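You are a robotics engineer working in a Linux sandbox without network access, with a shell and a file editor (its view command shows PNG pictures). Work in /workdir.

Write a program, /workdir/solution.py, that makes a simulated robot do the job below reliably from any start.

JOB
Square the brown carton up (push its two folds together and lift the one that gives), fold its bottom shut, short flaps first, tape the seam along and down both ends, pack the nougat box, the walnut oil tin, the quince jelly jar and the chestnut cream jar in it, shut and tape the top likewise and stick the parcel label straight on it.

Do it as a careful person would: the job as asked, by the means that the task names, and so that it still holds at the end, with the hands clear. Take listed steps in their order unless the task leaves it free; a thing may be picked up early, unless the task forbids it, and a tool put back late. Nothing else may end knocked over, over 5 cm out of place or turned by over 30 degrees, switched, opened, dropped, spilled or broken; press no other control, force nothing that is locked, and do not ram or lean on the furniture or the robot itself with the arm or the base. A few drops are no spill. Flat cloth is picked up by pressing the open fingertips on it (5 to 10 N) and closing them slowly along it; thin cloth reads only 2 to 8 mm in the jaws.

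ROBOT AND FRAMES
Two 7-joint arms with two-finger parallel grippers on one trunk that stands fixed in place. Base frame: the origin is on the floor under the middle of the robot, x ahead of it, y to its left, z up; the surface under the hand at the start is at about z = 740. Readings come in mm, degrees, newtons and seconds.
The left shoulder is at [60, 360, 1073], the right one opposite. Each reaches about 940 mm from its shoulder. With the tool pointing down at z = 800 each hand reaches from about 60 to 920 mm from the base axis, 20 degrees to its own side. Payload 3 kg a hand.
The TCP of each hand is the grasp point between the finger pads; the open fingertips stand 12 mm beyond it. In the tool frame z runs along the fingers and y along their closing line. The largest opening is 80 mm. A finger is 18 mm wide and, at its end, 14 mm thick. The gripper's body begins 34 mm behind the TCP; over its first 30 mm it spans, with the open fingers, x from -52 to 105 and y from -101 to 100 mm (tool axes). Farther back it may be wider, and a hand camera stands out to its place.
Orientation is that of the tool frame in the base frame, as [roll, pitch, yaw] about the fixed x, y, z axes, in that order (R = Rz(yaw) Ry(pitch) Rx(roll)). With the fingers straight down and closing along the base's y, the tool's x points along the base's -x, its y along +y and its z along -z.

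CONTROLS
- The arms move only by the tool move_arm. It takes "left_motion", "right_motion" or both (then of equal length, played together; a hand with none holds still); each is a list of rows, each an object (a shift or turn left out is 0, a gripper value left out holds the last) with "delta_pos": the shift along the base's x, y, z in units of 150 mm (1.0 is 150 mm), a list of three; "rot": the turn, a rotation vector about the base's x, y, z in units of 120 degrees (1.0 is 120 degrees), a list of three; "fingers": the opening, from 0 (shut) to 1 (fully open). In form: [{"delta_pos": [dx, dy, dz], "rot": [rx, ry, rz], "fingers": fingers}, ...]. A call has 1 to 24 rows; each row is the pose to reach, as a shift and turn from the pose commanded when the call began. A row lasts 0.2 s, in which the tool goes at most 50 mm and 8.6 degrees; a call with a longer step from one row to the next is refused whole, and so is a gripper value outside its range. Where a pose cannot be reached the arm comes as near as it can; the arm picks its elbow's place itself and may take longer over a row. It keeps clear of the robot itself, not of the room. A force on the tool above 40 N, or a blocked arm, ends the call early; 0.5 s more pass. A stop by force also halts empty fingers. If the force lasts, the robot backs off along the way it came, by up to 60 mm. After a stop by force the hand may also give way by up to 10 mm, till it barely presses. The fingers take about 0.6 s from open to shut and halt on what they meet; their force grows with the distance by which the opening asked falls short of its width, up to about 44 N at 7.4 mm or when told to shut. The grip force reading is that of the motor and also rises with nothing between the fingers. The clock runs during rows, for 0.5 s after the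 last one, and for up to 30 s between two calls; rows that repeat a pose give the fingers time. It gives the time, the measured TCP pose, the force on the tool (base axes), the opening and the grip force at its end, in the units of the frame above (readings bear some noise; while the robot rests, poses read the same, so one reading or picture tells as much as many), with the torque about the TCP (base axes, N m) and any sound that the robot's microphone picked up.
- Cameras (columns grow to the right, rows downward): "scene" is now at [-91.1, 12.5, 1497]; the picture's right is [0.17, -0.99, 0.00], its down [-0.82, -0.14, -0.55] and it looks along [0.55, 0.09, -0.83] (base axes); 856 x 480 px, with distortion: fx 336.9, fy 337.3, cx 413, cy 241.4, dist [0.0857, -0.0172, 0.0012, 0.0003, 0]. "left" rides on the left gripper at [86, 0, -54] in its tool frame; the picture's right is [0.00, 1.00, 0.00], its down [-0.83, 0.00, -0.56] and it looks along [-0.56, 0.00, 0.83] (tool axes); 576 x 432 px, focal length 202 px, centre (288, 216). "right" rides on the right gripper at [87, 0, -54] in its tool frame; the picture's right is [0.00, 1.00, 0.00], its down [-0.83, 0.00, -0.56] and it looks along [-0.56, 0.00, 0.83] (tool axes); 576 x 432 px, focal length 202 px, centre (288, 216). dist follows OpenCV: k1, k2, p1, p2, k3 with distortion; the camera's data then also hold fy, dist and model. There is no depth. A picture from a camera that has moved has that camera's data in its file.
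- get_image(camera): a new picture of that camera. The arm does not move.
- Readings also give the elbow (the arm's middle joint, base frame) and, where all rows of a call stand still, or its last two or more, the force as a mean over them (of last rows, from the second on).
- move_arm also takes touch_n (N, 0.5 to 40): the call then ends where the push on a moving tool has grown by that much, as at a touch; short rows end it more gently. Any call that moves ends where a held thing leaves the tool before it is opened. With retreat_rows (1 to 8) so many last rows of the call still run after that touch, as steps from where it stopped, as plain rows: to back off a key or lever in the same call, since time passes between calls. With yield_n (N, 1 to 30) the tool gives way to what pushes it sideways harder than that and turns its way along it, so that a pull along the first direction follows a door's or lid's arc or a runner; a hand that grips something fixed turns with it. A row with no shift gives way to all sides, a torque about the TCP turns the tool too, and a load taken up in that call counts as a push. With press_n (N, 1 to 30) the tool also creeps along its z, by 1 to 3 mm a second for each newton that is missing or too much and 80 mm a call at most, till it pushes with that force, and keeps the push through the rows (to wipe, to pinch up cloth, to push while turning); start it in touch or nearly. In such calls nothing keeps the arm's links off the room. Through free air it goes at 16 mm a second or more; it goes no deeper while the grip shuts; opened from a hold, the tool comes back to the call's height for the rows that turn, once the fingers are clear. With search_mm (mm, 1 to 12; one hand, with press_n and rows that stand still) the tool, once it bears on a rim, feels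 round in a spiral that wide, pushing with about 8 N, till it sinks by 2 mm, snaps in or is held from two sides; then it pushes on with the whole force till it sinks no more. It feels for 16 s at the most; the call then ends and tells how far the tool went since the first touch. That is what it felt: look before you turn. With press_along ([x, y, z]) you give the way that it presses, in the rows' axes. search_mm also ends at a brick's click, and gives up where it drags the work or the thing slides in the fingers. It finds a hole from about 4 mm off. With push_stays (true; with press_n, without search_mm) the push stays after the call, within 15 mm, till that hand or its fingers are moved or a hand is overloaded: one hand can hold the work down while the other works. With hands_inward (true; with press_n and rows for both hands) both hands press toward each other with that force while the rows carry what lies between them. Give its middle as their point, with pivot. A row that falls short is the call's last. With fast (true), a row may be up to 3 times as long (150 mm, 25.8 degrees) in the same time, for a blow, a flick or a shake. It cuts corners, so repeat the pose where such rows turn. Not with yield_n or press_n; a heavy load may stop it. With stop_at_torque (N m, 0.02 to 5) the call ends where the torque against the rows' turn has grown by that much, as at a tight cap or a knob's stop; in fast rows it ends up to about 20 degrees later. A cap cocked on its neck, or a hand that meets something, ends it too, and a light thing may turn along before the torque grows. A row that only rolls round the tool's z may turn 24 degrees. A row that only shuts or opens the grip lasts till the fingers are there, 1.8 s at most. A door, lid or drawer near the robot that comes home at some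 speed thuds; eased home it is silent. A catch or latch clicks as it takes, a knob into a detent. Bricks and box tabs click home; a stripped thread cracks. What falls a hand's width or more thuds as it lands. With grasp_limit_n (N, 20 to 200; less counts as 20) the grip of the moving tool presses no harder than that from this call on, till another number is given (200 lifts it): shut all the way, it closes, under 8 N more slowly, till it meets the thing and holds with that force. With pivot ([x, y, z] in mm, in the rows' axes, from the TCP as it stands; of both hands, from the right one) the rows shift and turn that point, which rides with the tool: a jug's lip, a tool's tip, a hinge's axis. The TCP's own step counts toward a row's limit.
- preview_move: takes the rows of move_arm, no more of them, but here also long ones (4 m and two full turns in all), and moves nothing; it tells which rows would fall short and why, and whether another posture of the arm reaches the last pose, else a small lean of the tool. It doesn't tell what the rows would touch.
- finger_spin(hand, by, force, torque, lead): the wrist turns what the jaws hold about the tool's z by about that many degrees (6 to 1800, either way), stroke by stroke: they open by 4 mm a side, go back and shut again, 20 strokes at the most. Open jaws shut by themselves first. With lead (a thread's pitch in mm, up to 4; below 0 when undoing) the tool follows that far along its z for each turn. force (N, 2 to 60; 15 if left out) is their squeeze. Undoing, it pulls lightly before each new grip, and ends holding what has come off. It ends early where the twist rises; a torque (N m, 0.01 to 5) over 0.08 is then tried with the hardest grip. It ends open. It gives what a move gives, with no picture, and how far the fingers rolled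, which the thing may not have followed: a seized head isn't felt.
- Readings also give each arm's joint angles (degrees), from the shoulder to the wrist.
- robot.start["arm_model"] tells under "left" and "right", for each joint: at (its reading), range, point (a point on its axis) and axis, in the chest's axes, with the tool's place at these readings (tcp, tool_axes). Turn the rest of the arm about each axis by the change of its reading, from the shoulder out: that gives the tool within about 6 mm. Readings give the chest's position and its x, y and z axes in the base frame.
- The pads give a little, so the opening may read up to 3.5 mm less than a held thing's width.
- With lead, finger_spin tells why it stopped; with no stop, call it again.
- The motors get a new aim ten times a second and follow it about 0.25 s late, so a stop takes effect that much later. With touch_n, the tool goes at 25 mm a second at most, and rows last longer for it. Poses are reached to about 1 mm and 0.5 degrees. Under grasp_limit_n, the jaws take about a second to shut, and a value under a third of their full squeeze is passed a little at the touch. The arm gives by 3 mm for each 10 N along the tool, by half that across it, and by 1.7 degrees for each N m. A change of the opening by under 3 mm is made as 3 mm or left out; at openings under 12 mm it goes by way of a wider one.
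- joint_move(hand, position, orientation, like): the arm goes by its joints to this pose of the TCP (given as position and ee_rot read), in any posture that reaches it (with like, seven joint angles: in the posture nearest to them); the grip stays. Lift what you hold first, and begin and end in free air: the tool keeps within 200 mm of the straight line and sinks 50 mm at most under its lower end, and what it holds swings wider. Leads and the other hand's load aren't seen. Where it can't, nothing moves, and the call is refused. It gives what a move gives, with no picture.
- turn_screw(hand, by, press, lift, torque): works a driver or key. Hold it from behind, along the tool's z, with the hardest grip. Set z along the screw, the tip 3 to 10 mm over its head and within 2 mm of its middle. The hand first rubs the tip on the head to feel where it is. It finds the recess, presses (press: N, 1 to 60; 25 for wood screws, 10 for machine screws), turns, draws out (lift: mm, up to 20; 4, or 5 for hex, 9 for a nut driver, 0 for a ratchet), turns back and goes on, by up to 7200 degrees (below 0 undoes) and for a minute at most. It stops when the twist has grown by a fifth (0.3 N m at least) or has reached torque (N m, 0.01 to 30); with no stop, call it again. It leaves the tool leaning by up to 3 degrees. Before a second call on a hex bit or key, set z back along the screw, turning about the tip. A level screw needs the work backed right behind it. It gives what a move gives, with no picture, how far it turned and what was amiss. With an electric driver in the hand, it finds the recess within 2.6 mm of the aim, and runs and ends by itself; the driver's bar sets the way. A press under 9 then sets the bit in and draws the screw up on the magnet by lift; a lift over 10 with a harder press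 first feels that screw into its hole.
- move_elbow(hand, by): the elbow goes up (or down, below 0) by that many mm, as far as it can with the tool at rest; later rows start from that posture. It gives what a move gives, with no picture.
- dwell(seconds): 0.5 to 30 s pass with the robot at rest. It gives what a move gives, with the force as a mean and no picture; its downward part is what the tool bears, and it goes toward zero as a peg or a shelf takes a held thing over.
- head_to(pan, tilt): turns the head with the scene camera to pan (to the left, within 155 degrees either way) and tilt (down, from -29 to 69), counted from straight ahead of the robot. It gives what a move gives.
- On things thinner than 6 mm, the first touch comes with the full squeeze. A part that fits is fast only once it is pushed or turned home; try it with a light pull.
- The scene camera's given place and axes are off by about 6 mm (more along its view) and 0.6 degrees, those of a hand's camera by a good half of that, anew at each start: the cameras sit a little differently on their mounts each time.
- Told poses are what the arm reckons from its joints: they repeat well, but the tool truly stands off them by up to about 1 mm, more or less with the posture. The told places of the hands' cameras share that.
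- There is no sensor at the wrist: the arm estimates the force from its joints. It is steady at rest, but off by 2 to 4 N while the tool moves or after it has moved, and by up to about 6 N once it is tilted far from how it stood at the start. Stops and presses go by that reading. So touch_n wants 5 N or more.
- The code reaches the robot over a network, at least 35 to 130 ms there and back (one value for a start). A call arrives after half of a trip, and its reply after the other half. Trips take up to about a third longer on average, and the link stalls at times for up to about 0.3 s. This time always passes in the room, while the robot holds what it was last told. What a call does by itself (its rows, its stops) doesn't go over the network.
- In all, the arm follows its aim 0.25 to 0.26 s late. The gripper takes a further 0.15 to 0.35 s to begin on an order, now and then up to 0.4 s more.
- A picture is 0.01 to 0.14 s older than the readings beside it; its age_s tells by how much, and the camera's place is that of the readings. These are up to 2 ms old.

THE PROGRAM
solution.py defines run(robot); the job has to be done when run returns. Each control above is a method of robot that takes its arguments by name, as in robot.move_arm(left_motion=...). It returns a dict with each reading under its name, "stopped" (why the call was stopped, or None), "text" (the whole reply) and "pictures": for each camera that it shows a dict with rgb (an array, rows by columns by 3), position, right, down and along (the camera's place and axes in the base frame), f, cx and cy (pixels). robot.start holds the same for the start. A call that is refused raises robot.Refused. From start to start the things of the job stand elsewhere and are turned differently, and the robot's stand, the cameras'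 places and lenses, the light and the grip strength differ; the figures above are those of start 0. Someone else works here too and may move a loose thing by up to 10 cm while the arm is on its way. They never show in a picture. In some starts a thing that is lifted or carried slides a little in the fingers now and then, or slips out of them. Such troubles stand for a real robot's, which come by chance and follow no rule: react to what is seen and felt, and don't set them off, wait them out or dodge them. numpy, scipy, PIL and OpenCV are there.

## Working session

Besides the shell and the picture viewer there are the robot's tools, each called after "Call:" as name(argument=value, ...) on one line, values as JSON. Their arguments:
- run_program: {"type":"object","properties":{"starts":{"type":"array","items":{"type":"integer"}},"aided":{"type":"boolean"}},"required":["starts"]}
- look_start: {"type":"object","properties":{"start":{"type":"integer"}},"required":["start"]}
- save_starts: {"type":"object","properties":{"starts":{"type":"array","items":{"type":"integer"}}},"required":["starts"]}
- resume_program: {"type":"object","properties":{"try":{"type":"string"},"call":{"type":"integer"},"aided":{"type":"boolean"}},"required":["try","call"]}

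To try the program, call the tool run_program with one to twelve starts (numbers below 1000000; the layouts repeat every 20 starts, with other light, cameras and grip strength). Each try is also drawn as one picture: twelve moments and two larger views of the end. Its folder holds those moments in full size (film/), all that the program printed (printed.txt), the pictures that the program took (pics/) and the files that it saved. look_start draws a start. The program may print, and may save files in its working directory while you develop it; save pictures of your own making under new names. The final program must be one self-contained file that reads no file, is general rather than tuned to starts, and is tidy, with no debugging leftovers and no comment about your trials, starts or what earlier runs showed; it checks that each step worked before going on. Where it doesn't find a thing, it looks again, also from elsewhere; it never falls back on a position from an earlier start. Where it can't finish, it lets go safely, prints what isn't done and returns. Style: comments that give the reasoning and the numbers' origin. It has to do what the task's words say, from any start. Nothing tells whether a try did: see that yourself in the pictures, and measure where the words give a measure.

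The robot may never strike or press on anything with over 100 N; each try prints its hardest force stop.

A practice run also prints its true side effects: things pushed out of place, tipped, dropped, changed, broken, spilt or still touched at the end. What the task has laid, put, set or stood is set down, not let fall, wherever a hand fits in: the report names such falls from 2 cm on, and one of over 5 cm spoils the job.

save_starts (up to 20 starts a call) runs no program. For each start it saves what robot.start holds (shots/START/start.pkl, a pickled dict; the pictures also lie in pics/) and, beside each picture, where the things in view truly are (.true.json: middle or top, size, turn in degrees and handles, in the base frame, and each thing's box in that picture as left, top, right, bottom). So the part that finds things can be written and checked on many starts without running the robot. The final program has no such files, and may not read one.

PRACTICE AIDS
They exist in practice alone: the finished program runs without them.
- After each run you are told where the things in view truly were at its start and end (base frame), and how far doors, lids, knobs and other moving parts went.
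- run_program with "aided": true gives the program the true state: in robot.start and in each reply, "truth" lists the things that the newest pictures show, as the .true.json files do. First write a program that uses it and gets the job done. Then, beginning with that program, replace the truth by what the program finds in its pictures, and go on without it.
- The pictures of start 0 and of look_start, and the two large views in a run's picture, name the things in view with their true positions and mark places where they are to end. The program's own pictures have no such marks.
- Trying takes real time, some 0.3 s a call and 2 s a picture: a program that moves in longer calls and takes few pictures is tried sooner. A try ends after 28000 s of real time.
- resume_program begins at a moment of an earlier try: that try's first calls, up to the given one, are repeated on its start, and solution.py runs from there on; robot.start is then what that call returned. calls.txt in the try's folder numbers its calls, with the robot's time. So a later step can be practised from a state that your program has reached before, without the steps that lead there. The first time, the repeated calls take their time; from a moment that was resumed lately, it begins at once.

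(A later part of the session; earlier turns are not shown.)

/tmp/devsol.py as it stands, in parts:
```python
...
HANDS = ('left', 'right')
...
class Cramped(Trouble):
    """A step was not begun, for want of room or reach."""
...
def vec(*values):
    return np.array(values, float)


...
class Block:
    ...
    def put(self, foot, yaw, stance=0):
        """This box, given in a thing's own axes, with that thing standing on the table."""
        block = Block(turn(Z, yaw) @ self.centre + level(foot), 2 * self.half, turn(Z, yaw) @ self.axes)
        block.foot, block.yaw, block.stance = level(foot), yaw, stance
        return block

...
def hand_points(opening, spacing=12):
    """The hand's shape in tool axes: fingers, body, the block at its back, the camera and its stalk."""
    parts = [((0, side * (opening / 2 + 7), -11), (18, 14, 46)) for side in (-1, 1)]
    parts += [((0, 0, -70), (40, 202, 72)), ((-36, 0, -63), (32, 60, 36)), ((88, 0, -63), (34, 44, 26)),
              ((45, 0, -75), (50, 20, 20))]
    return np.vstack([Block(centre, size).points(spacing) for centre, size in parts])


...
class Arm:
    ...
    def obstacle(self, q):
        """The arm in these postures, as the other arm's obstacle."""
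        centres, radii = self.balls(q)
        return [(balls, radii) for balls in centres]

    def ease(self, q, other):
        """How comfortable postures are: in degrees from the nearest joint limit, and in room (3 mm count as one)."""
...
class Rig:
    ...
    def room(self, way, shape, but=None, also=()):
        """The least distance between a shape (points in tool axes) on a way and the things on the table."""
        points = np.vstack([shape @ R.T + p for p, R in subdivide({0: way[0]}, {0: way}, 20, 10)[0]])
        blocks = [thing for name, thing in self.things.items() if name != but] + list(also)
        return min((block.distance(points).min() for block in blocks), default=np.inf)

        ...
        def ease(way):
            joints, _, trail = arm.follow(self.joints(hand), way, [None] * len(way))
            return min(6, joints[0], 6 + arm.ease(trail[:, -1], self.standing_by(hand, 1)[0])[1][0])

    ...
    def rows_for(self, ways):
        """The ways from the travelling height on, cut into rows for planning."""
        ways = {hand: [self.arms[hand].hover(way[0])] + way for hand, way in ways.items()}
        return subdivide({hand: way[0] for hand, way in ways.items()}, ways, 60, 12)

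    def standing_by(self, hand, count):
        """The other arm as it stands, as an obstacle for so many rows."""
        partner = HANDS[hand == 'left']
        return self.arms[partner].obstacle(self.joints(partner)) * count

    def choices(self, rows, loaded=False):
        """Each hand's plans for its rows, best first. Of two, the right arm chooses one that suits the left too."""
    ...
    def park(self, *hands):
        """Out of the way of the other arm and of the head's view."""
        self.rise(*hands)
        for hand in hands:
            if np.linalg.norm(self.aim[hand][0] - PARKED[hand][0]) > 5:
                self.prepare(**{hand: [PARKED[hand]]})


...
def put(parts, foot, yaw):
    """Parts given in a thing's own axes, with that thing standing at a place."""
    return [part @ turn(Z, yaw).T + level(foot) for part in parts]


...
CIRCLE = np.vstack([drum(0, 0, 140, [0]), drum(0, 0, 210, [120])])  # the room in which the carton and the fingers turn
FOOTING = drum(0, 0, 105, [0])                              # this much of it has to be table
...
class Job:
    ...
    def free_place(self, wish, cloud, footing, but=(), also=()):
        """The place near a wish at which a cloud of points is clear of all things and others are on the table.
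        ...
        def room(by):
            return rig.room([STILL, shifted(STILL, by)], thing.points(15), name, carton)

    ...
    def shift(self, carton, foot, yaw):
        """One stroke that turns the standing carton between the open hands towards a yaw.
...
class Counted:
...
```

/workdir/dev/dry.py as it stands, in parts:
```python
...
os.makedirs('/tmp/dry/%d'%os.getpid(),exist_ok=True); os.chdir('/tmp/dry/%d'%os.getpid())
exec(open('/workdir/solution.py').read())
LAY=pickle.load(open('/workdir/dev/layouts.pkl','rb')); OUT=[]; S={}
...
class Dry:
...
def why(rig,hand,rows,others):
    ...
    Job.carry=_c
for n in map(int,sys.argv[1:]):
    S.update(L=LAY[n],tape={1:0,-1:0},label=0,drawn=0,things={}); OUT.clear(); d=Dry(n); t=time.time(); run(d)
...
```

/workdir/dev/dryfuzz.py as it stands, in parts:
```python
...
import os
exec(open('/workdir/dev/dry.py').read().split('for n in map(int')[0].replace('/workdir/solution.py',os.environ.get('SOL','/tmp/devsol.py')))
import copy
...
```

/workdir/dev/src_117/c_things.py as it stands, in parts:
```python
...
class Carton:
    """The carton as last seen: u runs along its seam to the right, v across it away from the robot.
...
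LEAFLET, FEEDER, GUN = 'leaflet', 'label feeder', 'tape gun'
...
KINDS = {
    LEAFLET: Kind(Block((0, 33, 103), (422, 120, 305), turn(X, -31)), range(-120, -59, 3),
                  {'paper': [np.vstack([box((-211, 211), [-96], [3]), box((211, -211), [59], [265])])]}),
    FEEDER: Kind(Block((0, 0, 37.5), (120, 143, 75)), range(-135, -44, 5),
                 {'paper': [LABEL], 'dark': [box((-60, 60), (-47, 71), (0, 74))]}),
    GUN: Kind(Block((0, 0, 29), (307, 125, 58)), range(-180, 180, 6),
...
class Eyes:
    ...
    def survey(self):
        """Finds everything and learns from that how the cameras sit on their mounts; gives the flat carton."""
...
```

View /workdir/runs/118_start181/film.png

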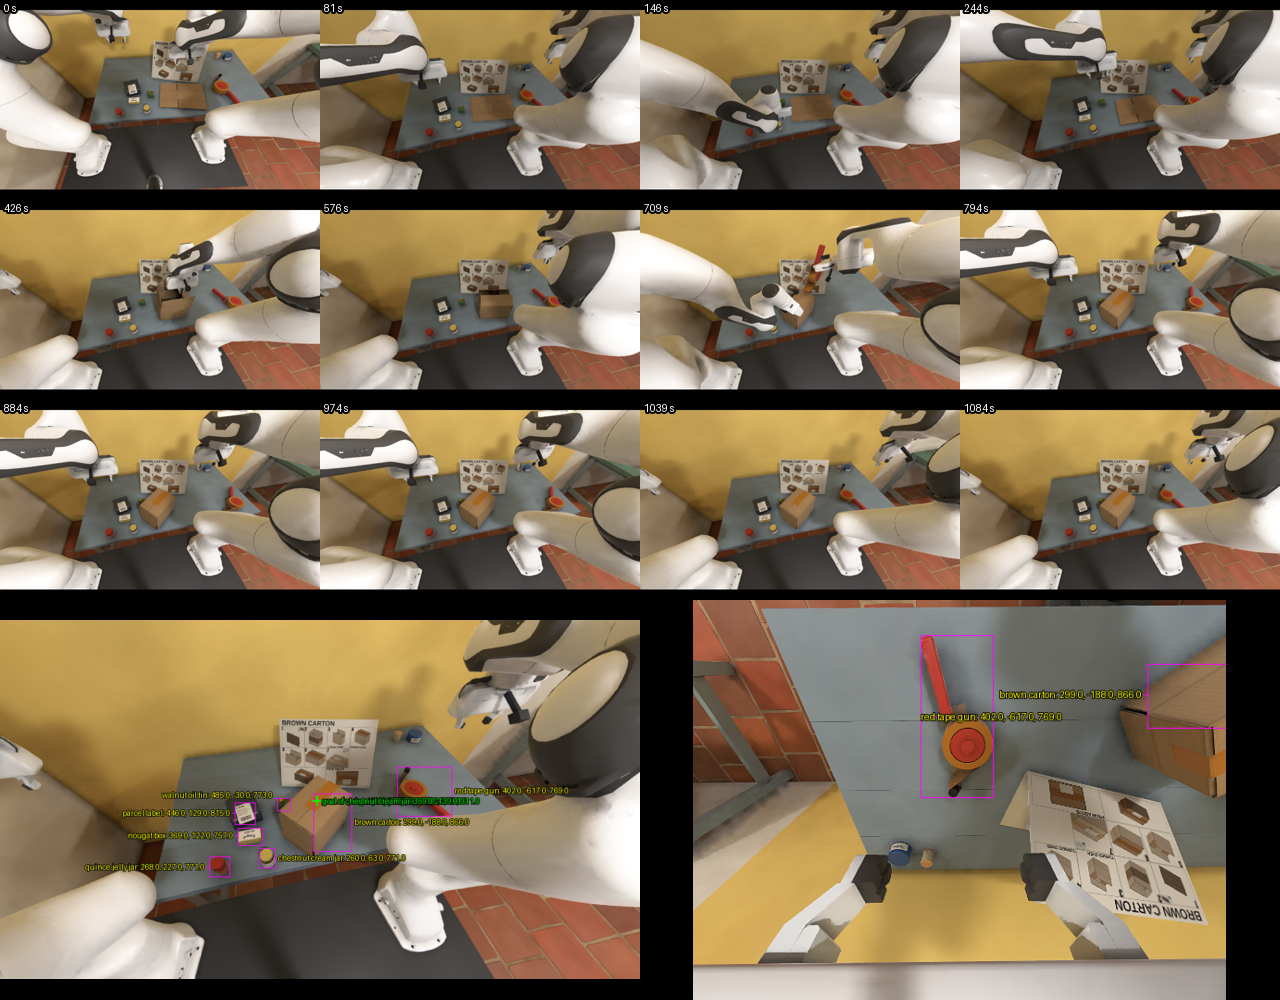

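View /workdir/runs/118_start172/film.png

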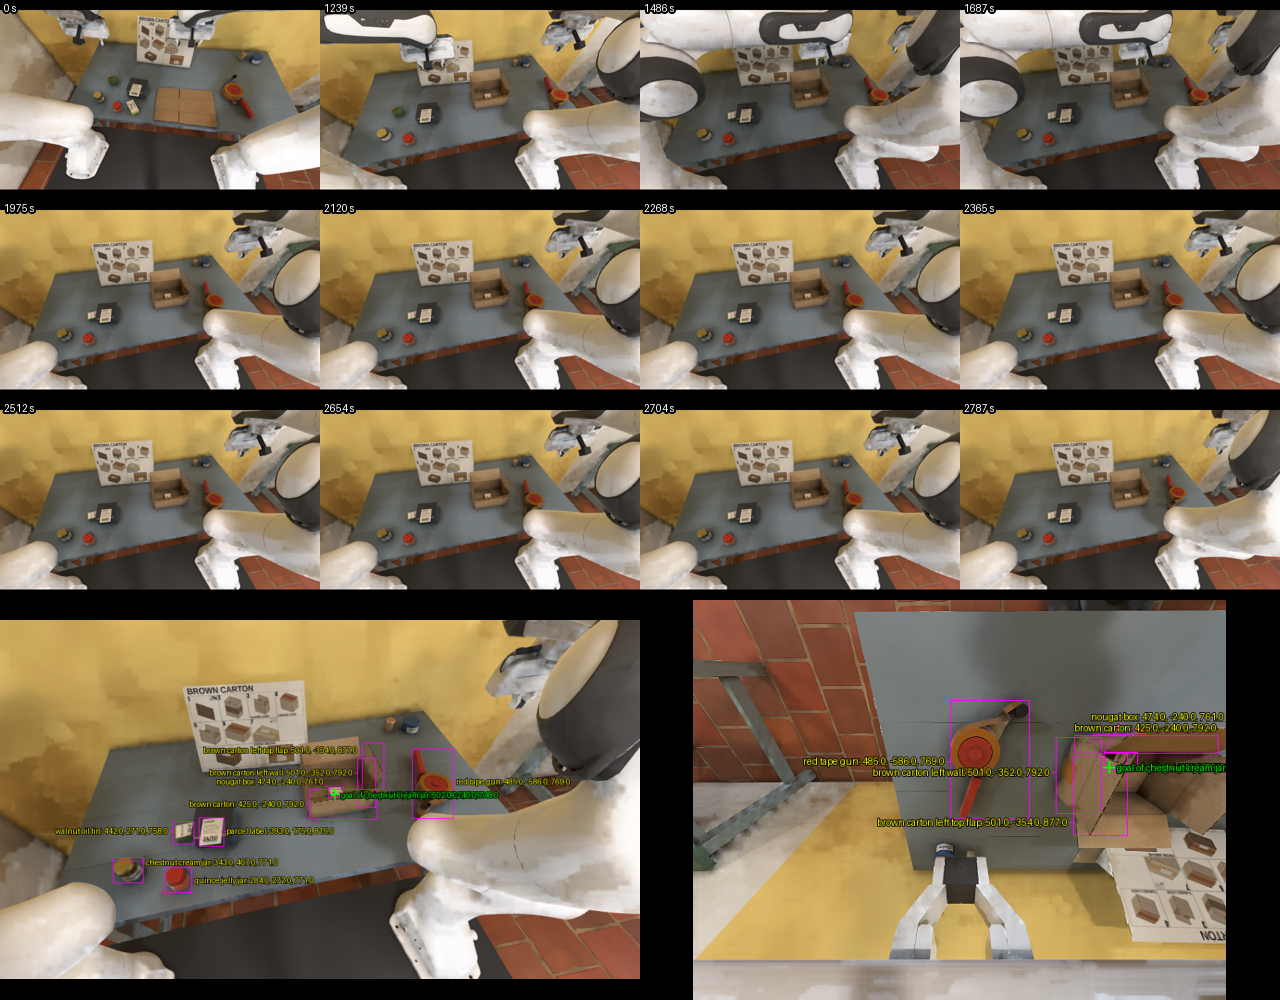

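```bash
cd /workdir && dev/rs && cp solution.py /tmp/devsol.py && cp dev/clean_117.py solution.py; pkill -f dryfuzz; cat > dev/dryshift.py <<'EOF'
import os
exec(open('/workdir/dev/dry.py').read().split('for n in map(int')[0].replace('/workdir/solution.py','/tmp/devsol.py'))
S.update(L=LAY[1],tape={1:0,-1:0},label=0,drawn=0,things={}); d=Dry(161)
r=Counted(d); r.first=d.start; job=Job(r); S['job']=job; job.carton=job.eyes.survey(); rig=job.rig
print=lambda *a:(sys.stdout.write(' '.join(map(str,a))+'\n'),sys.stdout.flush())
job.things[TIN]=KINDS[TIN].body.put(vec(485,-30),87); job.things[CHESTNUT]=KINDS[CHESTNUT].body.put(vec(260,63),0); job.things[GUN]=KINDS[GUN].body.put(vec(380,-650),190)
rig.park(*HANDS)
print('foot',job.free_place(vec(380,-100), CIRCLE, FOOTING * 0.9))
def best(options,*a,**k):
    for ways, in options:
        rows=rig.rows_for(ways); C=rig.choices(rows)
        print('  room',round(rig.room(ways['right'],hand_points(80))),round(rig.room(ways['left'],hand_points(80))),{h:round(p[0][0]) if p else 0 for h,p in C.items()},'alone',[round(rig.ease(**{h:ways[h]})) for h in HANDS])
        for h,p in C.items():
            if not p or p[0][0]<3: print('    ',h,why(rig,h,rows[h],rig.arms['right'].obstacle(C['right'][0][2]) if h=='left' and len(C)>1 else rig.standing_by(h,len(rows[h]))))
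    raise Cramped('')
job.best=best
for foot in [(360,-140),(350,-140),(360,-150),(370,-140)]:
    c=Carton(vec(359,-139),-50,lying=False,shut_above=True); print(foot)
    with suppress(Cramped): job.shift(c,vec(*foot,740),-230)
EOF
OMP_NUM_THREADS=1 python3 dev/dryshift.py; sed -n 70,125p src/c_things.py
```

```text
foot [400. -90. 740.]
(360, -140)
  room 122 79 {'right': 0} alone [22, 0]
     right miss -309 row 13/18 at [ 318. -256.  899.] q [-41. -99.  83. 174.  94. 102.  77.]
  room 102 79 {'right': 0} alone [22, 0]
     right miss -309 row 13/18 at [ 318. -256.  899.] q [ -40.  -97.   83.  174.   93.  100. -103.]
(350, -140)
  room 122 80 {'right': 0} alone [22, 0]
     right miss -658 row 13/18 at [ 311. -248.  899.] q [-37. -99.  83. 174.  94. 102.  80.]
  room 102 80 {'right': 0} alone [22, 0]
     right miss -660 row 13/18 at [ 311. -248.  899.] q [ -37.  -98.   83.  174.   93.  100. -101.]
(360, -150)
  room 122 79 {'right': 0} alone [22, 0]
     right miss -378 row 14/18 at [ 318. -265.  899.] q [-42. -99.  83. 174.  93. 102.  75.]
  room 102 79 {'right': 0} alone [22, 0]
     right miss -379 row 14/18 at [ 318. -265.  899.] q [ -42.  -97.   82.  174.   93.  101. -105.]
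(370, -140)
  room 122 78 {'right': 0} alone [22, 0]
     right j4 -5 row 15/18 at [ 322. -270.  899.] q [-41. -80.  77. 174.  86.  84.  74.]
  room 102 78 {'right': 0} alone [22, 0]
     right j4 -4 row 15/18 at [ 322. -270.  899.] q [ -41.  -80.   77.  174.   86.   84. -106.]

# A kind of thing: the box that it fills, the yaws that it may have, and its looks.
Kind = namedtuple('Kind', 'body yaws shape')
LEAFLET, FEEDER, GUN = 'leaflet', 'label feeder', 'tape gun'
GOODS = NOUGAT, TIN, QUINCE, CHESTNUT = 'nougat box', 'walnut oil tin', 'quince jelly jar', 'chestnut cream jar'
LABEL_END, LABEL_HEIGHT = -71, 75                           # the label's free end on the feeder
LABEL = box((-30, 30), (LABEL_END, LABEL_END + 90), (LABEL_HEIGHT - 0.3, LABEL_HEIGHT))
HUB = drum(37, 10, 36, (53, 54))                            # the tape gun's red hub
TIN_FACES = [[1, 5, 7, 3], [0, 1, 3, 2], [4, 6, 7, 5], [2, 3, 7, 6]]      # its top and three sides: one has a label
KINDS = {
    LEAFLET: Kind(Block((0, 33, 103), (422, 120, 305), turn(X, -31)), range(-120, -59, 3),
                  {'paper': [np.vstack([box((-211, 211), [-96], [3]), box((211, -211), [59], [265])])]}),
    FEEDER: Kind(Block((0, 0, 37.5), (120, 143, 75)), range(-135, -44, 5),
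                 {'paper': [LABEL], 'dark': [box((-60, 60), (-47, 71), (0, 74))]}),
    GUN: Kind(Block((0, 0, 29), (307, 125, 58)), range(-180, 180, 6),
              {'red': [box((-151, -22), (-28, -7), (12, 41)), HUB]}),
    NOUGAT: Kind(Block((0, 0, 17), (85, 45, 34)), range(0, 180, 6),
                 {'paper': [box((-42.5, 42.5), (-22.5, 22.5), (32, 34))]}),
    TIN: Kind(Block((0, 0, 33.5), (52, 36, 67)), range(0, 360, 12),
              {'green': list(box((-25, 25), (-17, 17), (0, 56))[TIN_FACES])}),
    QUINCE: Kind(Block((0, 0, 31), (48, 48, 62)), [0], {'red lid': [drum(0, 0, 22.7, (49, 62))]}),
    CHESTNUT: Kind(Block((0, 0, 31), (48, 48, 62)), [0], {'yellow': [drum(0, 0, 22, (50, 62))]}),
}


def tumbled(name, R, height, shape):
    """A thing turned by R about its middle, which is then at that height; shape gives its looks before the turn."""
    body = KINDS[name].body
    shape = {colour: [(part - body.centre) @ R.T + Z * height for part in parts] for colour, parts in shape.items()}
    return Kind(Block(Z * height, 2 * body.half, R), range(-180, 180, 6), shape)


# A thing that has slipped from the hand may come to rest in another stance than the usual one, which is the first.
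# The gun may lie upturned, or stand on edge: on its tail and its roll, or on its tail and its roller.
STANCES = {name: [kind] for name, kind in KINDS.items()}
# Upturned, its side plate hides all of the roll but a crescent of tape, and a part of the hub.
STANCES[GUN].append(tumbled(GUN, turn(X, 180), 29, {
    'red': [box((-151, -40), (-28, -7), (12, 41)), HUB[HUB[:, 1] > 22] - Z * 48],
    'tape': [np.array([vec(37, 10, z) + r * heading(a + b) for r, z in ((36, 6), (53, 6), (53, 54))
                       for b in (0, 15, 30)]) for a in range(15, 165, 30)]}))
STANCES[GUN] += [tumbled(GUN, R, height, {'red': [box((-151, -30), (-28, -7), (12, 41))],
                                          'tape': [drum(37, 10, 53, (6, 54))]})
                 for R, height in ((turn(Y, -21) @ turn(X, -90), 50), (turn(Y, -6.5) @ turn(X, 90), 45))]
for jar in (QUINCE, CHESTNUT):                              # a jar may lie on its side
    (colour, lid), = KINDS[jar].shape.items()
    STANCES[jar].append(tumbled(jar, turn(Y, 93), 26, {colour: lid, 'warm': lid + [drum(0, 0, 23, (3, 39))]}))
# In the carton's shade the goods' colours (as in COLOURS) are counted from that of its flaps.
INSIDE = {NOUGAT: ((-0.4, -0.1), (0.08, 9), ANY), TIN: ((-9, -0.2), (-9, 0), ANY), QUINCE: ((0.6, 9), ANY, ANY),
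          CHESTNUT: ((-0.15, 0.03), (-0.9, -0.2), (-0.6, 9))}
CLEARLY = 0.42                   # things in plain view fit better than this, and look-alikes worse
CAMERAS = ('scene',) + HANDS


def outline(shape, numbers):
    """A shape's first colour, which has the sharpest edges, for a thing at [x, y, yaw]."""
    colour = next(iter(shape))
```

```bash
cd /workdir && sed -n '/    def spot(/,/    def survey(/p' src/c_things.py | head -120; sed -n '/^def search/,/^def [a-z_]*(.*/p' src/b_sight.py; sed -n '/^class Block/,/^def /p' src/a_motion.py src/b_sight.py | head -60; grep -n -A16 "^COLOURS" src/*.py | cut -d- -f3- | cut -c1-150
```

```text
    def spot(self, name, views, near=None, reach=130, sure=0.3, also=()):
        """Looks for a thing in these views, near a place or all over the table; True if it is there."""
        others = [thing for other, thing in self.things.items() if other != name] + list(also)
        views = [self.narrowed(view, name) for view in views] if name in self.lost and near is None else views

        def allowed(points):
            feet = points * (1, 1, 0) + Z * (TABLE + 5)
            return (self.table.distance(feet) < 0) & np.all([thing.distance(feet) > 10 for thing in others], 0)

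        def fit(stance):
            kind, around = STANCES[name][stance], near
            if near is None:                                # this is rough, as the outline changes across the table
                around = search(views, kind.shape, self.table.foot, self.table.half[:2], kind.yaws, allowed)[0]
            foot, yaw, score = search(views, kind.shape, around, reach, kind.yaws, allowed)
            numbers, found = adjust(views, lambda n: outline(kind.shape, n), [*foot[:2], yaw], [10, 10, 6])
            note('  check' if also else '  spot', name, numbers, round(score, 2), round(found, 2), *versus(self, name, numbers), *[stance] * (name in self.lost))
            return score * (found > sure - 0.1), kind.body.put(numbers, numbers[2], stance)

        score, thing = max(map(fit, range(len(STANCES[name]) if name in self.lost else 1)), key=lambda pair: pair[0])
        if score > sure:
            self.things[name] = thing
        return score > sure

    def seek(self, name, views, lesser=()):
        """Searches the table in these views, then in others from all along it, and at last with lesser demands."""
        last = self.things.get(name, self.table).foot
        places = sorted((vec(self.table.foot[0] - 150, y, TABLE) for y in (150, -150, -450)),
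                        key=lambda place: distance(place, last))
        looks = []
        for views in chain([views], (self.overview(place, 200) for place in places)):
            if self.spot(name, views, sure=CLEARLY):
                return True
            looks.append(views)
        return any(self.spot(name, views, sure=sure) for sure in lesser for views in looks)

    def find(self, name, views):
        """Finds a thing near its last place, else anywhere. It may be partly hidden: a closer look precedes a grip."""
        if name not in self.things or name in self.lost or not self.spot(name, views, self.things[name].foot):
            self.lost |= {name} & set(GOODS) & set(self.things)
            if not self.seek(name, views, (0.36, 0.3)):
                raise Trouble(f'the {name} is nowhere to be seen')
        return self.things[name]

    def fit_carton(self, views, guesses, reach, yaws):
        """The carton that explains the views best, starting from these guesses, and how much of it was found."""
        fits = [(search(views, guess.shape(), guess.foot, reach, guess.yaw + yaws), guess) for guess in guesses]
        (foot, yaw, score), carton = max(fits, key=lambda fit: fit[0][2])
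        carton, expected = carton.but(foot=foot, yaw=yaw), carton.flaps

        def carton_at(n):
            return carton.but(foot=n, yaw=n[2], skew=n[3], flaps=n[4:])

        def merit(k, angle):
            """A flap shows by the outline and by its three free edges; one that is hidden stays as expected."""
            parts = carton.but(flaps=np.where(np.arange(4) == k, angle, carton.flaps)).parts()
            _, along, _, half, _ = carton.wall(SIDES[k])
            rim = [carton.on_flap(SIDES[k], angle, length, CARD / 2) + along * (half - CARD) * end
                   for length, end in ((15, -1), (FLAP, -1), (FLAP, 1), (15, 1))]
            return sum(view.agreement('card', parts) + 700 * sum(map(view.contrast, rim, rim[1:]))
                       for view in views) - 3 * abs(angle - expected[k])

        for flap_doubt in (2, 6):
            numbers, found = adjust(views, lambda n: {'card': carton_at(n).parts()},
                                    [*carton.foot[:2], carton.yaw, carton.skew, *carton.flaps],
                                    [10, 10, 4, 4] + [flap_doubt] * 4)
            carton = carton_at(numbers)
            for k in (0, 1, 2, 3, 0, 2) * (flap_doubt == 2 and not carton.lying and not carton.shut_above):
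                carton.flaps[k] = max(range(-60, 93, 2), key=lambda angle: merit(k, angle))
        note('  carton', numbers, round(score, 2), round(found, 2), *versus(self, 'carton', carton))
        return carton, min(score, found)

    def carton(self, *guesses):
        """The carton as it stands now; the guesses say how it may stand."""
        for spread, reach, swing in ((300, 130, 20), (220, 300, 44), (380, 300, 44)):
            views = self.overview(guesses[0].foot, spread)
            carton, quality = self.fit_carton(views, guesses, reach, np.arange(-swing, swing + 1, 4))
            if quality > 0.5:
                self.screen, self.mouth = carton.block().points(50), carton.mouth()
                for name in KINDS:                          # someone may have moved them
                    if name in self.things:
                        self.spot(name, views, self.things[name].foot, sure=CLEARLY, also=[carton.block()])
                return carton
        raise Trouble('the carton does not look as it should')

    def shows_inside(self, carton, name):
        """True if a view shows 500 square mm of a good's colour in the carton: a third of a jar's lid."""
        self.rig.park('left')                               # its floor only shows from straight above
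        for view in self.views + self.glance('right', level(carton.foot + X * 60, 1020), -X):
            flaps = np.max([view.covered(part) for part in carton.parts()[1::3]], 0) * view.clear > 0
            if flaps.any():
                tones = cv2.blur(view.tones, (3, 3))[view.covered(carton.mouth()) * view.clear > 0]
                low, high = np.transpose(INSIDE[name]) + np.median(view.tones[flaps], 0)
                position, axes = view.camera()
                pixel = (carton.middle - position) @ axes[:, 2] / view.focal[0]
                note('    inside', name, view.name, round(np.all((tones > low) & (tones < high), 1).sum() * pixel ** 2))
                if np.all((tones > low) & (tones < high), 1).sum() * pixel ** 2 > 500:
                    return True
        return False

    def gun_in_hand(self, grip, lying=None):
        """How far the gun has slid (along it, up) and swung in the right hand's grip, from the dark gap round its hub.

        The first look, while it still lies, also learns two numbers that stay: how far it is aside and rolled.
        """
        view, hand, middle = self.view('right'), self.rig.aim['right'], HUB.mean(0)
        gap = cv2.morphologyEx(view.tones[..., 0] + view.tones[..., 2], cv2.MORPH_BLACKHAT, np.ones((13, 13), np.uint8))
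        view.masks['hub'] = 1 - np.minimum(gap / 0.6, 1)    # the gap, up to 10 pixels wide, shows in any light

        def hub(numbers):
            p, R = compose(hand, inverse(slipped(grip, numbers)))
            return {'hub': [((HUB - middle) @ turn(X, numbers[4]).T + middle + Y * numbers[3]) @ R.T + p]}

        start, doubt = (np.zeros(5), [4, 4, 2, 4, 2]) if lying is None else (lying, [4, 1, 6, 0.3, 0.3])
        numbers, found = adjust([view], hub, start, doubt, reaches=(40, 24, 12, 6, 4))
        note('  hub', numbers, round(found, 2))
        if found < 0.35:
            raise Trouble('the tape gun does not sit in the hand as it should')
        return numbers

    @staticmethod
def search(views, shape, around, reach, yaws, allowed=None):
    """The place and yaw near a point at which a shape ({colour: parts}) fits best, and how well (up to 1).

    The shape's outline is slid over the plan view: inside it the colour counts for, just outside against.
    """
    corners = np.vstack([part for parts in shape.values() for part in parts])
    size = np.linalg.norm(corners[:, :2], axis=1).max()
    cell, height = np.clip(size / 30, 2, 5), corners[:, 2].mean()
    span = cell * ((size + np.ptp(corners[:, 2]) + 25) // cell)
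    reach = cell * (np.broadcast_to(reach, 2) // cell)
    small, large, spots = (Plan(level(around, TABLE + height), r, cell) for r in
                           ((span + 0.1,) * 2, reach + span + 0.1, reach + 0.1))
    plans = {(view, colour): large.of(view, colour) for view in views for colour in shape}
    veto = 0 if allowed is None else 9 * ~allowed(spots.points)
    best = (-np.inf, None, None)
    for yaw in yaws:
        score = seen = 0
        for (view, colour), (plan, clear) in plans.items():
            inside = small.shadow(view, put(shape[colour], around, yaw))
            rim = cv2.dilate(inside, np.ones((9, 9), np.uint8)) - inside
            weights = np.float32(inside / max(inside.sum(), 1) - rim / max(rim.sum(), 1))
            score += cv2.matchTemplate(plan, weights, cv2.TM_CCORR)
            seen += cv2.matchTemplate(clear, np.abs(weights), cv2.TM_CCORR)
        score = score / np.maximum(seen / 2, len(shape)) - veto
        if score.max() > best[0]:
            best = score.max(), level(spots.points[np.unravel_index(score.argmax(), score.shape)]), yaw
    return best[1], best[2], best[0]


def adjust(views, shape_of, start, doubt, errors_of=None, reaches=(8, 5, 3, 3)):
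class Block:
    """A box, given by its middle, its axes (columns) and its size along them."""

    def __init__(self, centre, size, axes=np.eye(3)):
        self.centre, self.axes, self.half = vec(*centre), axes, vec(*size) / 2
        self.foot, self.yaw, self.stance = None, 0, 0

    def put(self, foot, yaw, stance=0):
        """This box, given in a thing's own axes, with that thing standing on the table."""
        block = Block(turn(Z, yaw) @ self.centre + level(foot), 2 * self.half, turn(Z, yaw) @ self.axes)
        block.foot, block.yaw, block.stance = level(foot), yaw, stance
        return block

    def distance(self, points):
        over = np.abs((points - self.centre) @ self.axes) - self.half
        return np.linalg.norm(np.maximum(over, 0), axis=-1) + np.minimum(over.max(-1), 0)

    def points(self, spacing=np.inf):
        """A grid of points that fills the box; by default its corners."""
        steps = [np.linspace(-h, h, int(2 * h / spacing) + 2) for h in self.half]
        return np.stack(np.meshgrid(*steps, indexing='ij'), -1).reshape(-1, 3) @ self.axes.T + self.centre


def hand_points(opening, spacing=12):
src/b_sight.py:8:COLOURS = {
    'table': [((-0.08, 0.06), (-0.08, 0.1), (-0.45, 0.3), 0.2)],
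    'card': [((0.25, 0.45), (-0.65, -0.3), ANY, 0.36), ((0.4, 0.62), (-1.4, -0.6), ANY, 0.36)],     # bare or taped
    'tape': [((0.4, 0.85), (-1.4, -0.55), ANY, 0.3)],
    'red': [((0.9, 2.5), (-0.6, 0.2), ANY, 0.7)],
    'red lid': [((0.9, 2.5), (-0.6, 0.2), (-1.1, 9), 0.7), ((0.3, 0.9), (-0.12, 0.2), (-0.3, 9), 0.2)],  # or glare
    'yellow': [((0.12, 0.32), (-1.1, -0.55), (-0.1, 9), 0.4)],
    'green': [((-0.9, -0.18), (-1.3, -0.35), ANY, 0.35)],
    'warm': [((0.1, 2.5), (-2, -0.15), ANY, 0.2)],          # a jar's jam, lid and label
    'paper': [((0.0, 0.2), (-0.25, 0.0), (0.4, 9), 0.35)],
    'dark': [((-0.15, 0.12), (-0.15, 0.25), (-9, -0.65), 0.4)],
}


def turned_away(pixels):
    """A part with four corners is a single face: it shows only from the side on which they run anticlockwise."""
    return len(pixels) == 4 and cv2.contourArea(np.float32(pixels), oriented=True) > 0
```

```bash
cd /workdir && cat dev/zoom.py | head -20; ls runs/118_start172/pics | grep png | awk -F_ '$1>700 && $1<830' | sort -n | tr '\n' ' '; cat dev/off.py; grep -n "def box" -A4 src/*.py; sed -n '/    def narrowed/,/    def spot/p' src/c_things.py; ls dev
```

```text
import sys,glob,json,cv2,numpy as np
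# zoom.py RUN x,y,z half size cols pics...
run=sys.argv[1]; c=np.array(eval(sys.argv[2]),float); half,size,cols=map(int,sys.argv[3:6]); ims=[]
for n in sys.argv[6:]:
    p=glob.glob('/workdir/runs/%s/pics/%03d_*.png'%(run,int(n)))[0]
    j=json.load(open(p[:-4]+'.json')); im=cv2.imread(p)
    d=c-np.array(j['position']); z=d@np.array(j['along'])
    f=j.get('f',j.get('fx')); u=j['cx']+f*(d@np.array(j['right']))/z; v=j['cy']+f*(d@np.array(j['down']))/z; h=f*half/z
    im=cv2.warpAffine(im,np.array([[size/2/h,0,size/2-u*size/2/h],[0,size/2/h,size/2-v*size/2/h]]),(size,size),flags=cv2.INTER_CUBIC)
    im=np.clip(im*1.3,0,255).astype(np.uint8); cv2.putText(im,p.split('/')[-1],(2,14),0,.5,(0,255,255)); ims.append(im)
while len(ims)%cols and len(ims)>cols: ims.append(ims[0]*0)
cv2.imwrite('/workdir/v/a.png',np.vstack([np.hstack(ims[i:i+cols]) for i in range(0,len(ims),cols)]))
705_left.png 717_scene.png 719_left.png 721_right.png 727_right.png 732_scene.png 734_left.png 736_right.png 740_scene.png 742_left.png 744_right.png 748_scene.png 750_left.png 752_right.png 758_scene.png 760_left.png 762_right.png 766_scene.png 768_left.png 770_right.png 775_scene.png 777_left.png 779_right.png 783_scene.png 785_left.png 787_right.png 793_scene.png 795_left.png 797_right.png 801_scene.png 803_left.png 805_right.png 809_scene.png 811_left.png 813_right.png 817_scene.png 819_left.png 821_right.png 827_scene.png 829_left.png exec(open('/workdir/dev/V.py').read())
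import json,re,os
cv2.setNumThreads(1)
def seq(d):
    L=sorted((int(os.path.basename(p).split('_')[0]),os.path.basename(p).split('_')[1][:-4],p) for p in glob.glob(d+'/pics/*.png'))
    G=[];i=0
    while i<len(L):
        if i+2<len(L) and [x[1] for x in L[i:i+3]]==['scene','left','right'] and L[i+2][0]-L[i][0]<=6: G.append(('T',L[i:i+3]));i+=3
        else: G.append(('S',L[i:i+1]));i+=1
    return G
def load(p,tones):
    j=json.load(open(p[:-4]+'.json')); j['rgb']=np.array(Image.open(p).convert('RGB')); name=p.split('_')[-1][:-4]
    v=View(name,j,camera_of(j),np.zeros(6))
    if name in HANDS: v.clear[268:]=0
    if name not in tones: tones[name]=v.table_tone()
    v.tones-=np.float32(tones[name]); v.n=int(os.path.basename(p).split('_')[0]); return v
def opened(d):
    G=seq(d); s=''.join(g[0] for g in G); tones={}
    for n,c,p in G[0][1]+G[1][1]+G[2][1]: load(p,tones)
    groups=[m.span() for m in re.finditer('S{5,}',s) if m.span()[0]>15]
    k=max(range(len(groups)-1),key=lambda i:groups[i+1][0]-groups[i][1])
    return G[groups[k][1]:groups[k+1][0]],tones
src/b_sight.py:168:def box(xs, ys, zs):
src/b_sight.py-169-    return np.stack(np.meshgrid(xs, ys, zs, indexing='ij'), -1).reshape(-1, 3).astype(float)
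src/b_sight.py-170-
src/b_sight.py-171-
src/b_sight.py-172-def drum(x, y, radius, zs):
    def narrowed(self, view, name):
        """For a lost thing: the floor and the goods, which may look like it, are painted over; the carton is a gap."""
        keep = view.covered(Plan(self.table.foot, self.table.half[:2], 10).points.reshape(-1, 3))
        for good in set(GOODS) & set(self.things) - {name}:
            keep *= 1 - view.covered(self.things[good].points())
        card = view.covered(self.screen) * (view.mask('card') > view.mask(next(iter(KINDS[name].shape))) + 0.3)
        paper = view.covered(self.things[LEAFLET].points()) * (name == NOUGAT)    # which is as white as that box
        gap, view = np.max([card, view.covered(self.mouth), paper], 0), copy(view)
        view.tones, view.clear, view.masks = view.tones * keep[..., None], view.clear * (1 - gap), {}
        return view

    def spot(self, name, views, near=None, reach=130, sure=0.3, also=()):
V.py
aid.py
arm.py
bench_spot.py
check.py
clean_110.py
clean_112.py
clean_116.py
clean_117.py
dd
drops.py
dry.py
dry125.py
dry_label.py
drybeside.py
dryfuzz.py
drygun.py
dryjar.py
dryroll.py
dryshift.py
e1.py
e10.py
e10b.py
e11.py
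e12.py
e13.py
e14.py
e15.py
e16.py
e17.py
e18.py
e1b.py
e2.py
e3.py
e4.py
e5.py
e6.py
e7.py
e8.py
e9.py
ed.py
f1.py
f2.py
f3.py
f4.py
f5.py
f6.py
f7.py
f8.py
filt.py
final
fitself.py
flapcorpus.pkl
flapcorpus.py
flaps.py
flaptest.py
flaptest2.py
flaptest3.py
g0.py
geo.py
guncorpus.pkl
guncorpus.py
gunlog.py
guntest.py
h1.py
h2.py
h3.py
h4.py
h5.py
h6.py
h7.py
h8.py
hubcorpus.pkl
hubcorpus.py
hubsee.py
hubtest.py
inside.pkl
inside.py
inside2.py
inside3.py
inside4.py
inside5.py
inside6.py
inside7.py
k1.py
k2.py
kin.py
lay.py
layouts.pkl
lean.py
lg
lg2
lib0.py
look109.py
lostcorpus.pkl
lostcorpus.py
losttest.py
m.py
meet.py
mk
mklay.py
mont.py
off.py
old_motion.py
old_stand_up.py
p1.py
p2.py
p3.py
p4.py
p5.py
p6.py
p7.py
p8.py
plot.py
q1.py
q2.py
rs
s1.py
show
src_110
src_112
src_114
src_116
src_117
src_1440
sv.py
t_edge.py
t_fall.py
t_flip.py
t_grip.py
t_gundrop.py
t_jar.py
t_meet.py
t_mishap.py
t_pack.py
t_pack2.py
t_tape.py
tapes.py
tin125.py
vt.py
zoom.py
```

```bash
cd /workdir && python3 dev/zoom.py 118_start172 442,262,765 110 280 5 719 727 732 734 740 742 748 750 758 760; cat dev/losttest.py dev/V.py | head -50; cat dev/t_jar.py; head -12 dev/lostcorpus.py
```

```text
exec(open('/workdir/dev/flaptest.py').read().split('A=np')[0].replace("flapcorpus","lostcorpus"))
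note=lambda *a:LINES.append(a)
LINES=[]
def one(a):
    r,grp,T,tab=a; V=views(grp); g=T['red tape gun']; KNOWN.update(T); LINES.clear()
    e=Eyes.__new__(Eyes); e.things={}; e.lost={GUN}; e.table=Block((0,0,0),(720,1400,2000)).put(vec(*tab,0),0)
    e.things['oddments']=Block((250,-535,60),(110,170,120)).put(vec(*tab,0),0)
    for n in GOODS+(LEAFLET,FEEDER):
        t=T.get(n) or T.get({'leaflet':'carton leaflet'}.get(n,n))
        if t and t.get('foot_top_z',[0])[0]<742 and n!=LEAFLET: e.things[n]=KINDS[n].body.put(t['centre'],t['yaw'])
    T={n:t for n,t in T.items() if 'centre' in t}
    P=[vec(*t['centre']) for n,t in T.items() if n.startswith('brown carton') and n.endswith('wall') or n=='brown carton']
    top=max(t['centre'][2]+38 for n,t in T.items() if n.startswith('brown carton'))-740
    e.screen=Block(Z*top/2,(227,157,top)).put(np.mean(P,0),T['brown carton']['yaw']).points(50)
    if 'old' in sys.argv: e.narrowed=lambda v,n:v
    t0=time.time(); ok=e.spot(GUN,V,sure=.3); sc=[l[3]*(l[4]>.2) for l in LINES]
    s=1 if g['tilt']>160 else 0 if g['tilt']<30 else 2 if g['centre'][2]>787 else 3
    got=e.things.get(GUN)
    return r,V[0].n,s,got and got.stance,got and round(distance(got.foot,level(g['centre']))),got and round(wrap(got.yaw-g['yaw'])),max(sc),g['centre'],round(time.time()-t0)
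if __name__=='__main__':
    with Pool(2) as p: R=p.map(one,C)
    for r in R:
        if r[2]!=r[3] or r[4]>12 or abs(r[5])>10 or r[6]<.42: print(*r)
    print(len(R),'near',sum(r[3] is not None and r[4]<90 for r in R),'good',sum(r[2]==r[3] and r[4]<15 for r in R),'clear',sum(r[6]>.42 for r in R),[sum(r[2]==s for r in R) for s in range(4)])
"""load the views of a run: views(run) -> list of (record, View)"""
import os,sys,glob,pickle
os.makedirs('/tmp/w',exist_ok=True); os.chdir('/tmp/w')
exec(open('/workdir/solution.py').read().split('\nRESUME=b')[0])
from PIL import Image
note=lambda *a:print(*a)
_vi=View.__init__
def _v2(v,name,pic,*a):
    _vi(v,name,pic,*a); v.rgb=np.clip(np.exp(np.dstack([v.tones[...,0]+v.tones[...,2],v.tones[...,2],v.tones[...,1]+v.tones[...,2]]))-4,0,255)
View.__init__=_v2
def load(run,lo=0,hi=1e9):
    d=sorted(glob.glob('/workdir/runs/%s*'%run))[0]; out=[]; f=open(d+'/views.pkl','rb'); pics=sorted(glob.glob(d+'/pics/*.png'),key=lambda p:int(os.path.basename(p).split('_')[0]))
    recs=[]
    while True:
        try: recs.append(pickle.load(f))
        except EOFError: break
    for r,p in zip(recs[::-1],pics[::-1]):
        if not lo<=r['n']<=hi: continue
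        assert r['name'] in p,(r['n'],p)
        v=View(r['name'],dict(r['pic'],rgb=np.array(Image.open(p).convert('RGB'))),r['told'],r['error'])
        v.clear=np.unpackbits(r['clear'])[:v.clear.size].reshape(v.clear.shape).astype(np.float32); v.tones-=np.float32(r['tone']); v.n=r['n']; v.truth=pickle.loads(r['truth']); v.file=p
        out.append(v)
    return out[::-1]
def crop(v,p,r=40,k=4,colour=None,parts=None):
    c=v.project(np.array([p]))[0]; M=np.float32([[k,0,k*(r-c[0])],[0,k,k*(r-c[1])]])
    im=cv2.warpAffine(v.rgb,M,(2*r*k,2*r*k),flags=cv2.INTER_CUBIC).clip(0,255).astype(np.uint8)

def topple(job,name,rng):
    rig=job.rig
    def ch(thing):
        def opts():
            for hand in HANDS:
                for o,g in sorted(job.grips(name,thing,PACKING[name])[:8],key=lambda x:rng.random()):
                    spot=job.free_place(vec(rng.uniform(400,560),rng.uniform(-100,350)),drum(0,0,90,[10]),drum(0,0,120,[0]),but=[name],also=[job.carton.block()])
                    if spot is None: continue
                    R=turn(g[1][:,1],rng.choice([-50,50]))@g[1]
                    yield hand,o,[g,shifted(g,Z*100),(level(spot,900),R),(level(spot,830),R)]
        return job.best(opts())
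    rig.park(*HANDS); hand,o,way=job.take(name,ch)
    rig.move(step=25,**{hand:way[1:]}); rig.grip(hand,80); rig.call('dwell',seconds=3); job.back_off()
    job.things[name]=KINDS[name].body.put(way[-1][0],0); job.eyes.lost.add(name)
    job.eyes.overview(way[-1][0],200); g=KNOWN[name]
    note('FELL',name,g['centre'],g['yaw'],g['tilt'],g['foot_top_z'],'#%d'%rig.robot.n)
def run(robot):
    job,_=boot(robot); job.survey(); job.eyes.screen=job.carton.block().points(50)
    rng=np.random.default_rng(int(abs(job.carton.foot[0]*100)))
    for name in (QUINCE,CHESTNUT):
        try:
            topple(job,name,rng)
            for k in range(4):
                t=job.eyes.find(name,job.eyes.overview(job.things[name].foot,250)); g=KNOWN[name]
                note('SEEN',t.stance,t.foot[:2],round(t.yaw),'true',g['centre'],g['yaw'],g['tilt'],'#%d'%job.rig.robot.n)
                if not t.stance: break
                try: job.set_aside(name,vec(job.station[0],job.station[1]+280,740),job.carton.block().points(25))
                except Trouble as e: note('TROUBLE',e)
                job.back_off()
        except Trouble as e: note('FAILED',name,e); job.back_off()
        except Exception: note(traceback.format_exc()[-500:])
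"""every place where a lost gun was looked for: the pair (right, scene) from the parked hand, or an overview"""
exec(open('/workdir/dev/V.py').read())
out=[]
for d in sorted(glob.glob('/workdir/runs/*_start*')):
    r=os.path.basename(d)
    if int(r[:3])<96 or not os.path.exists(d+'/views.pkl'): continue
    f=open(d+'/views.pkl','rb'); recs=[]
    while True:
        try: recs.append(pickle.load(f))
        except EOFError: break
    pics=sorted(glob.glob(d+'/pics/*.png'),key=lambda p:int(os.path.basename(p).split('_')[0]))
    m=re.search(r'table \[\s*(\S+)\s+(\S+)',open(d+'/log.txt').read())
```

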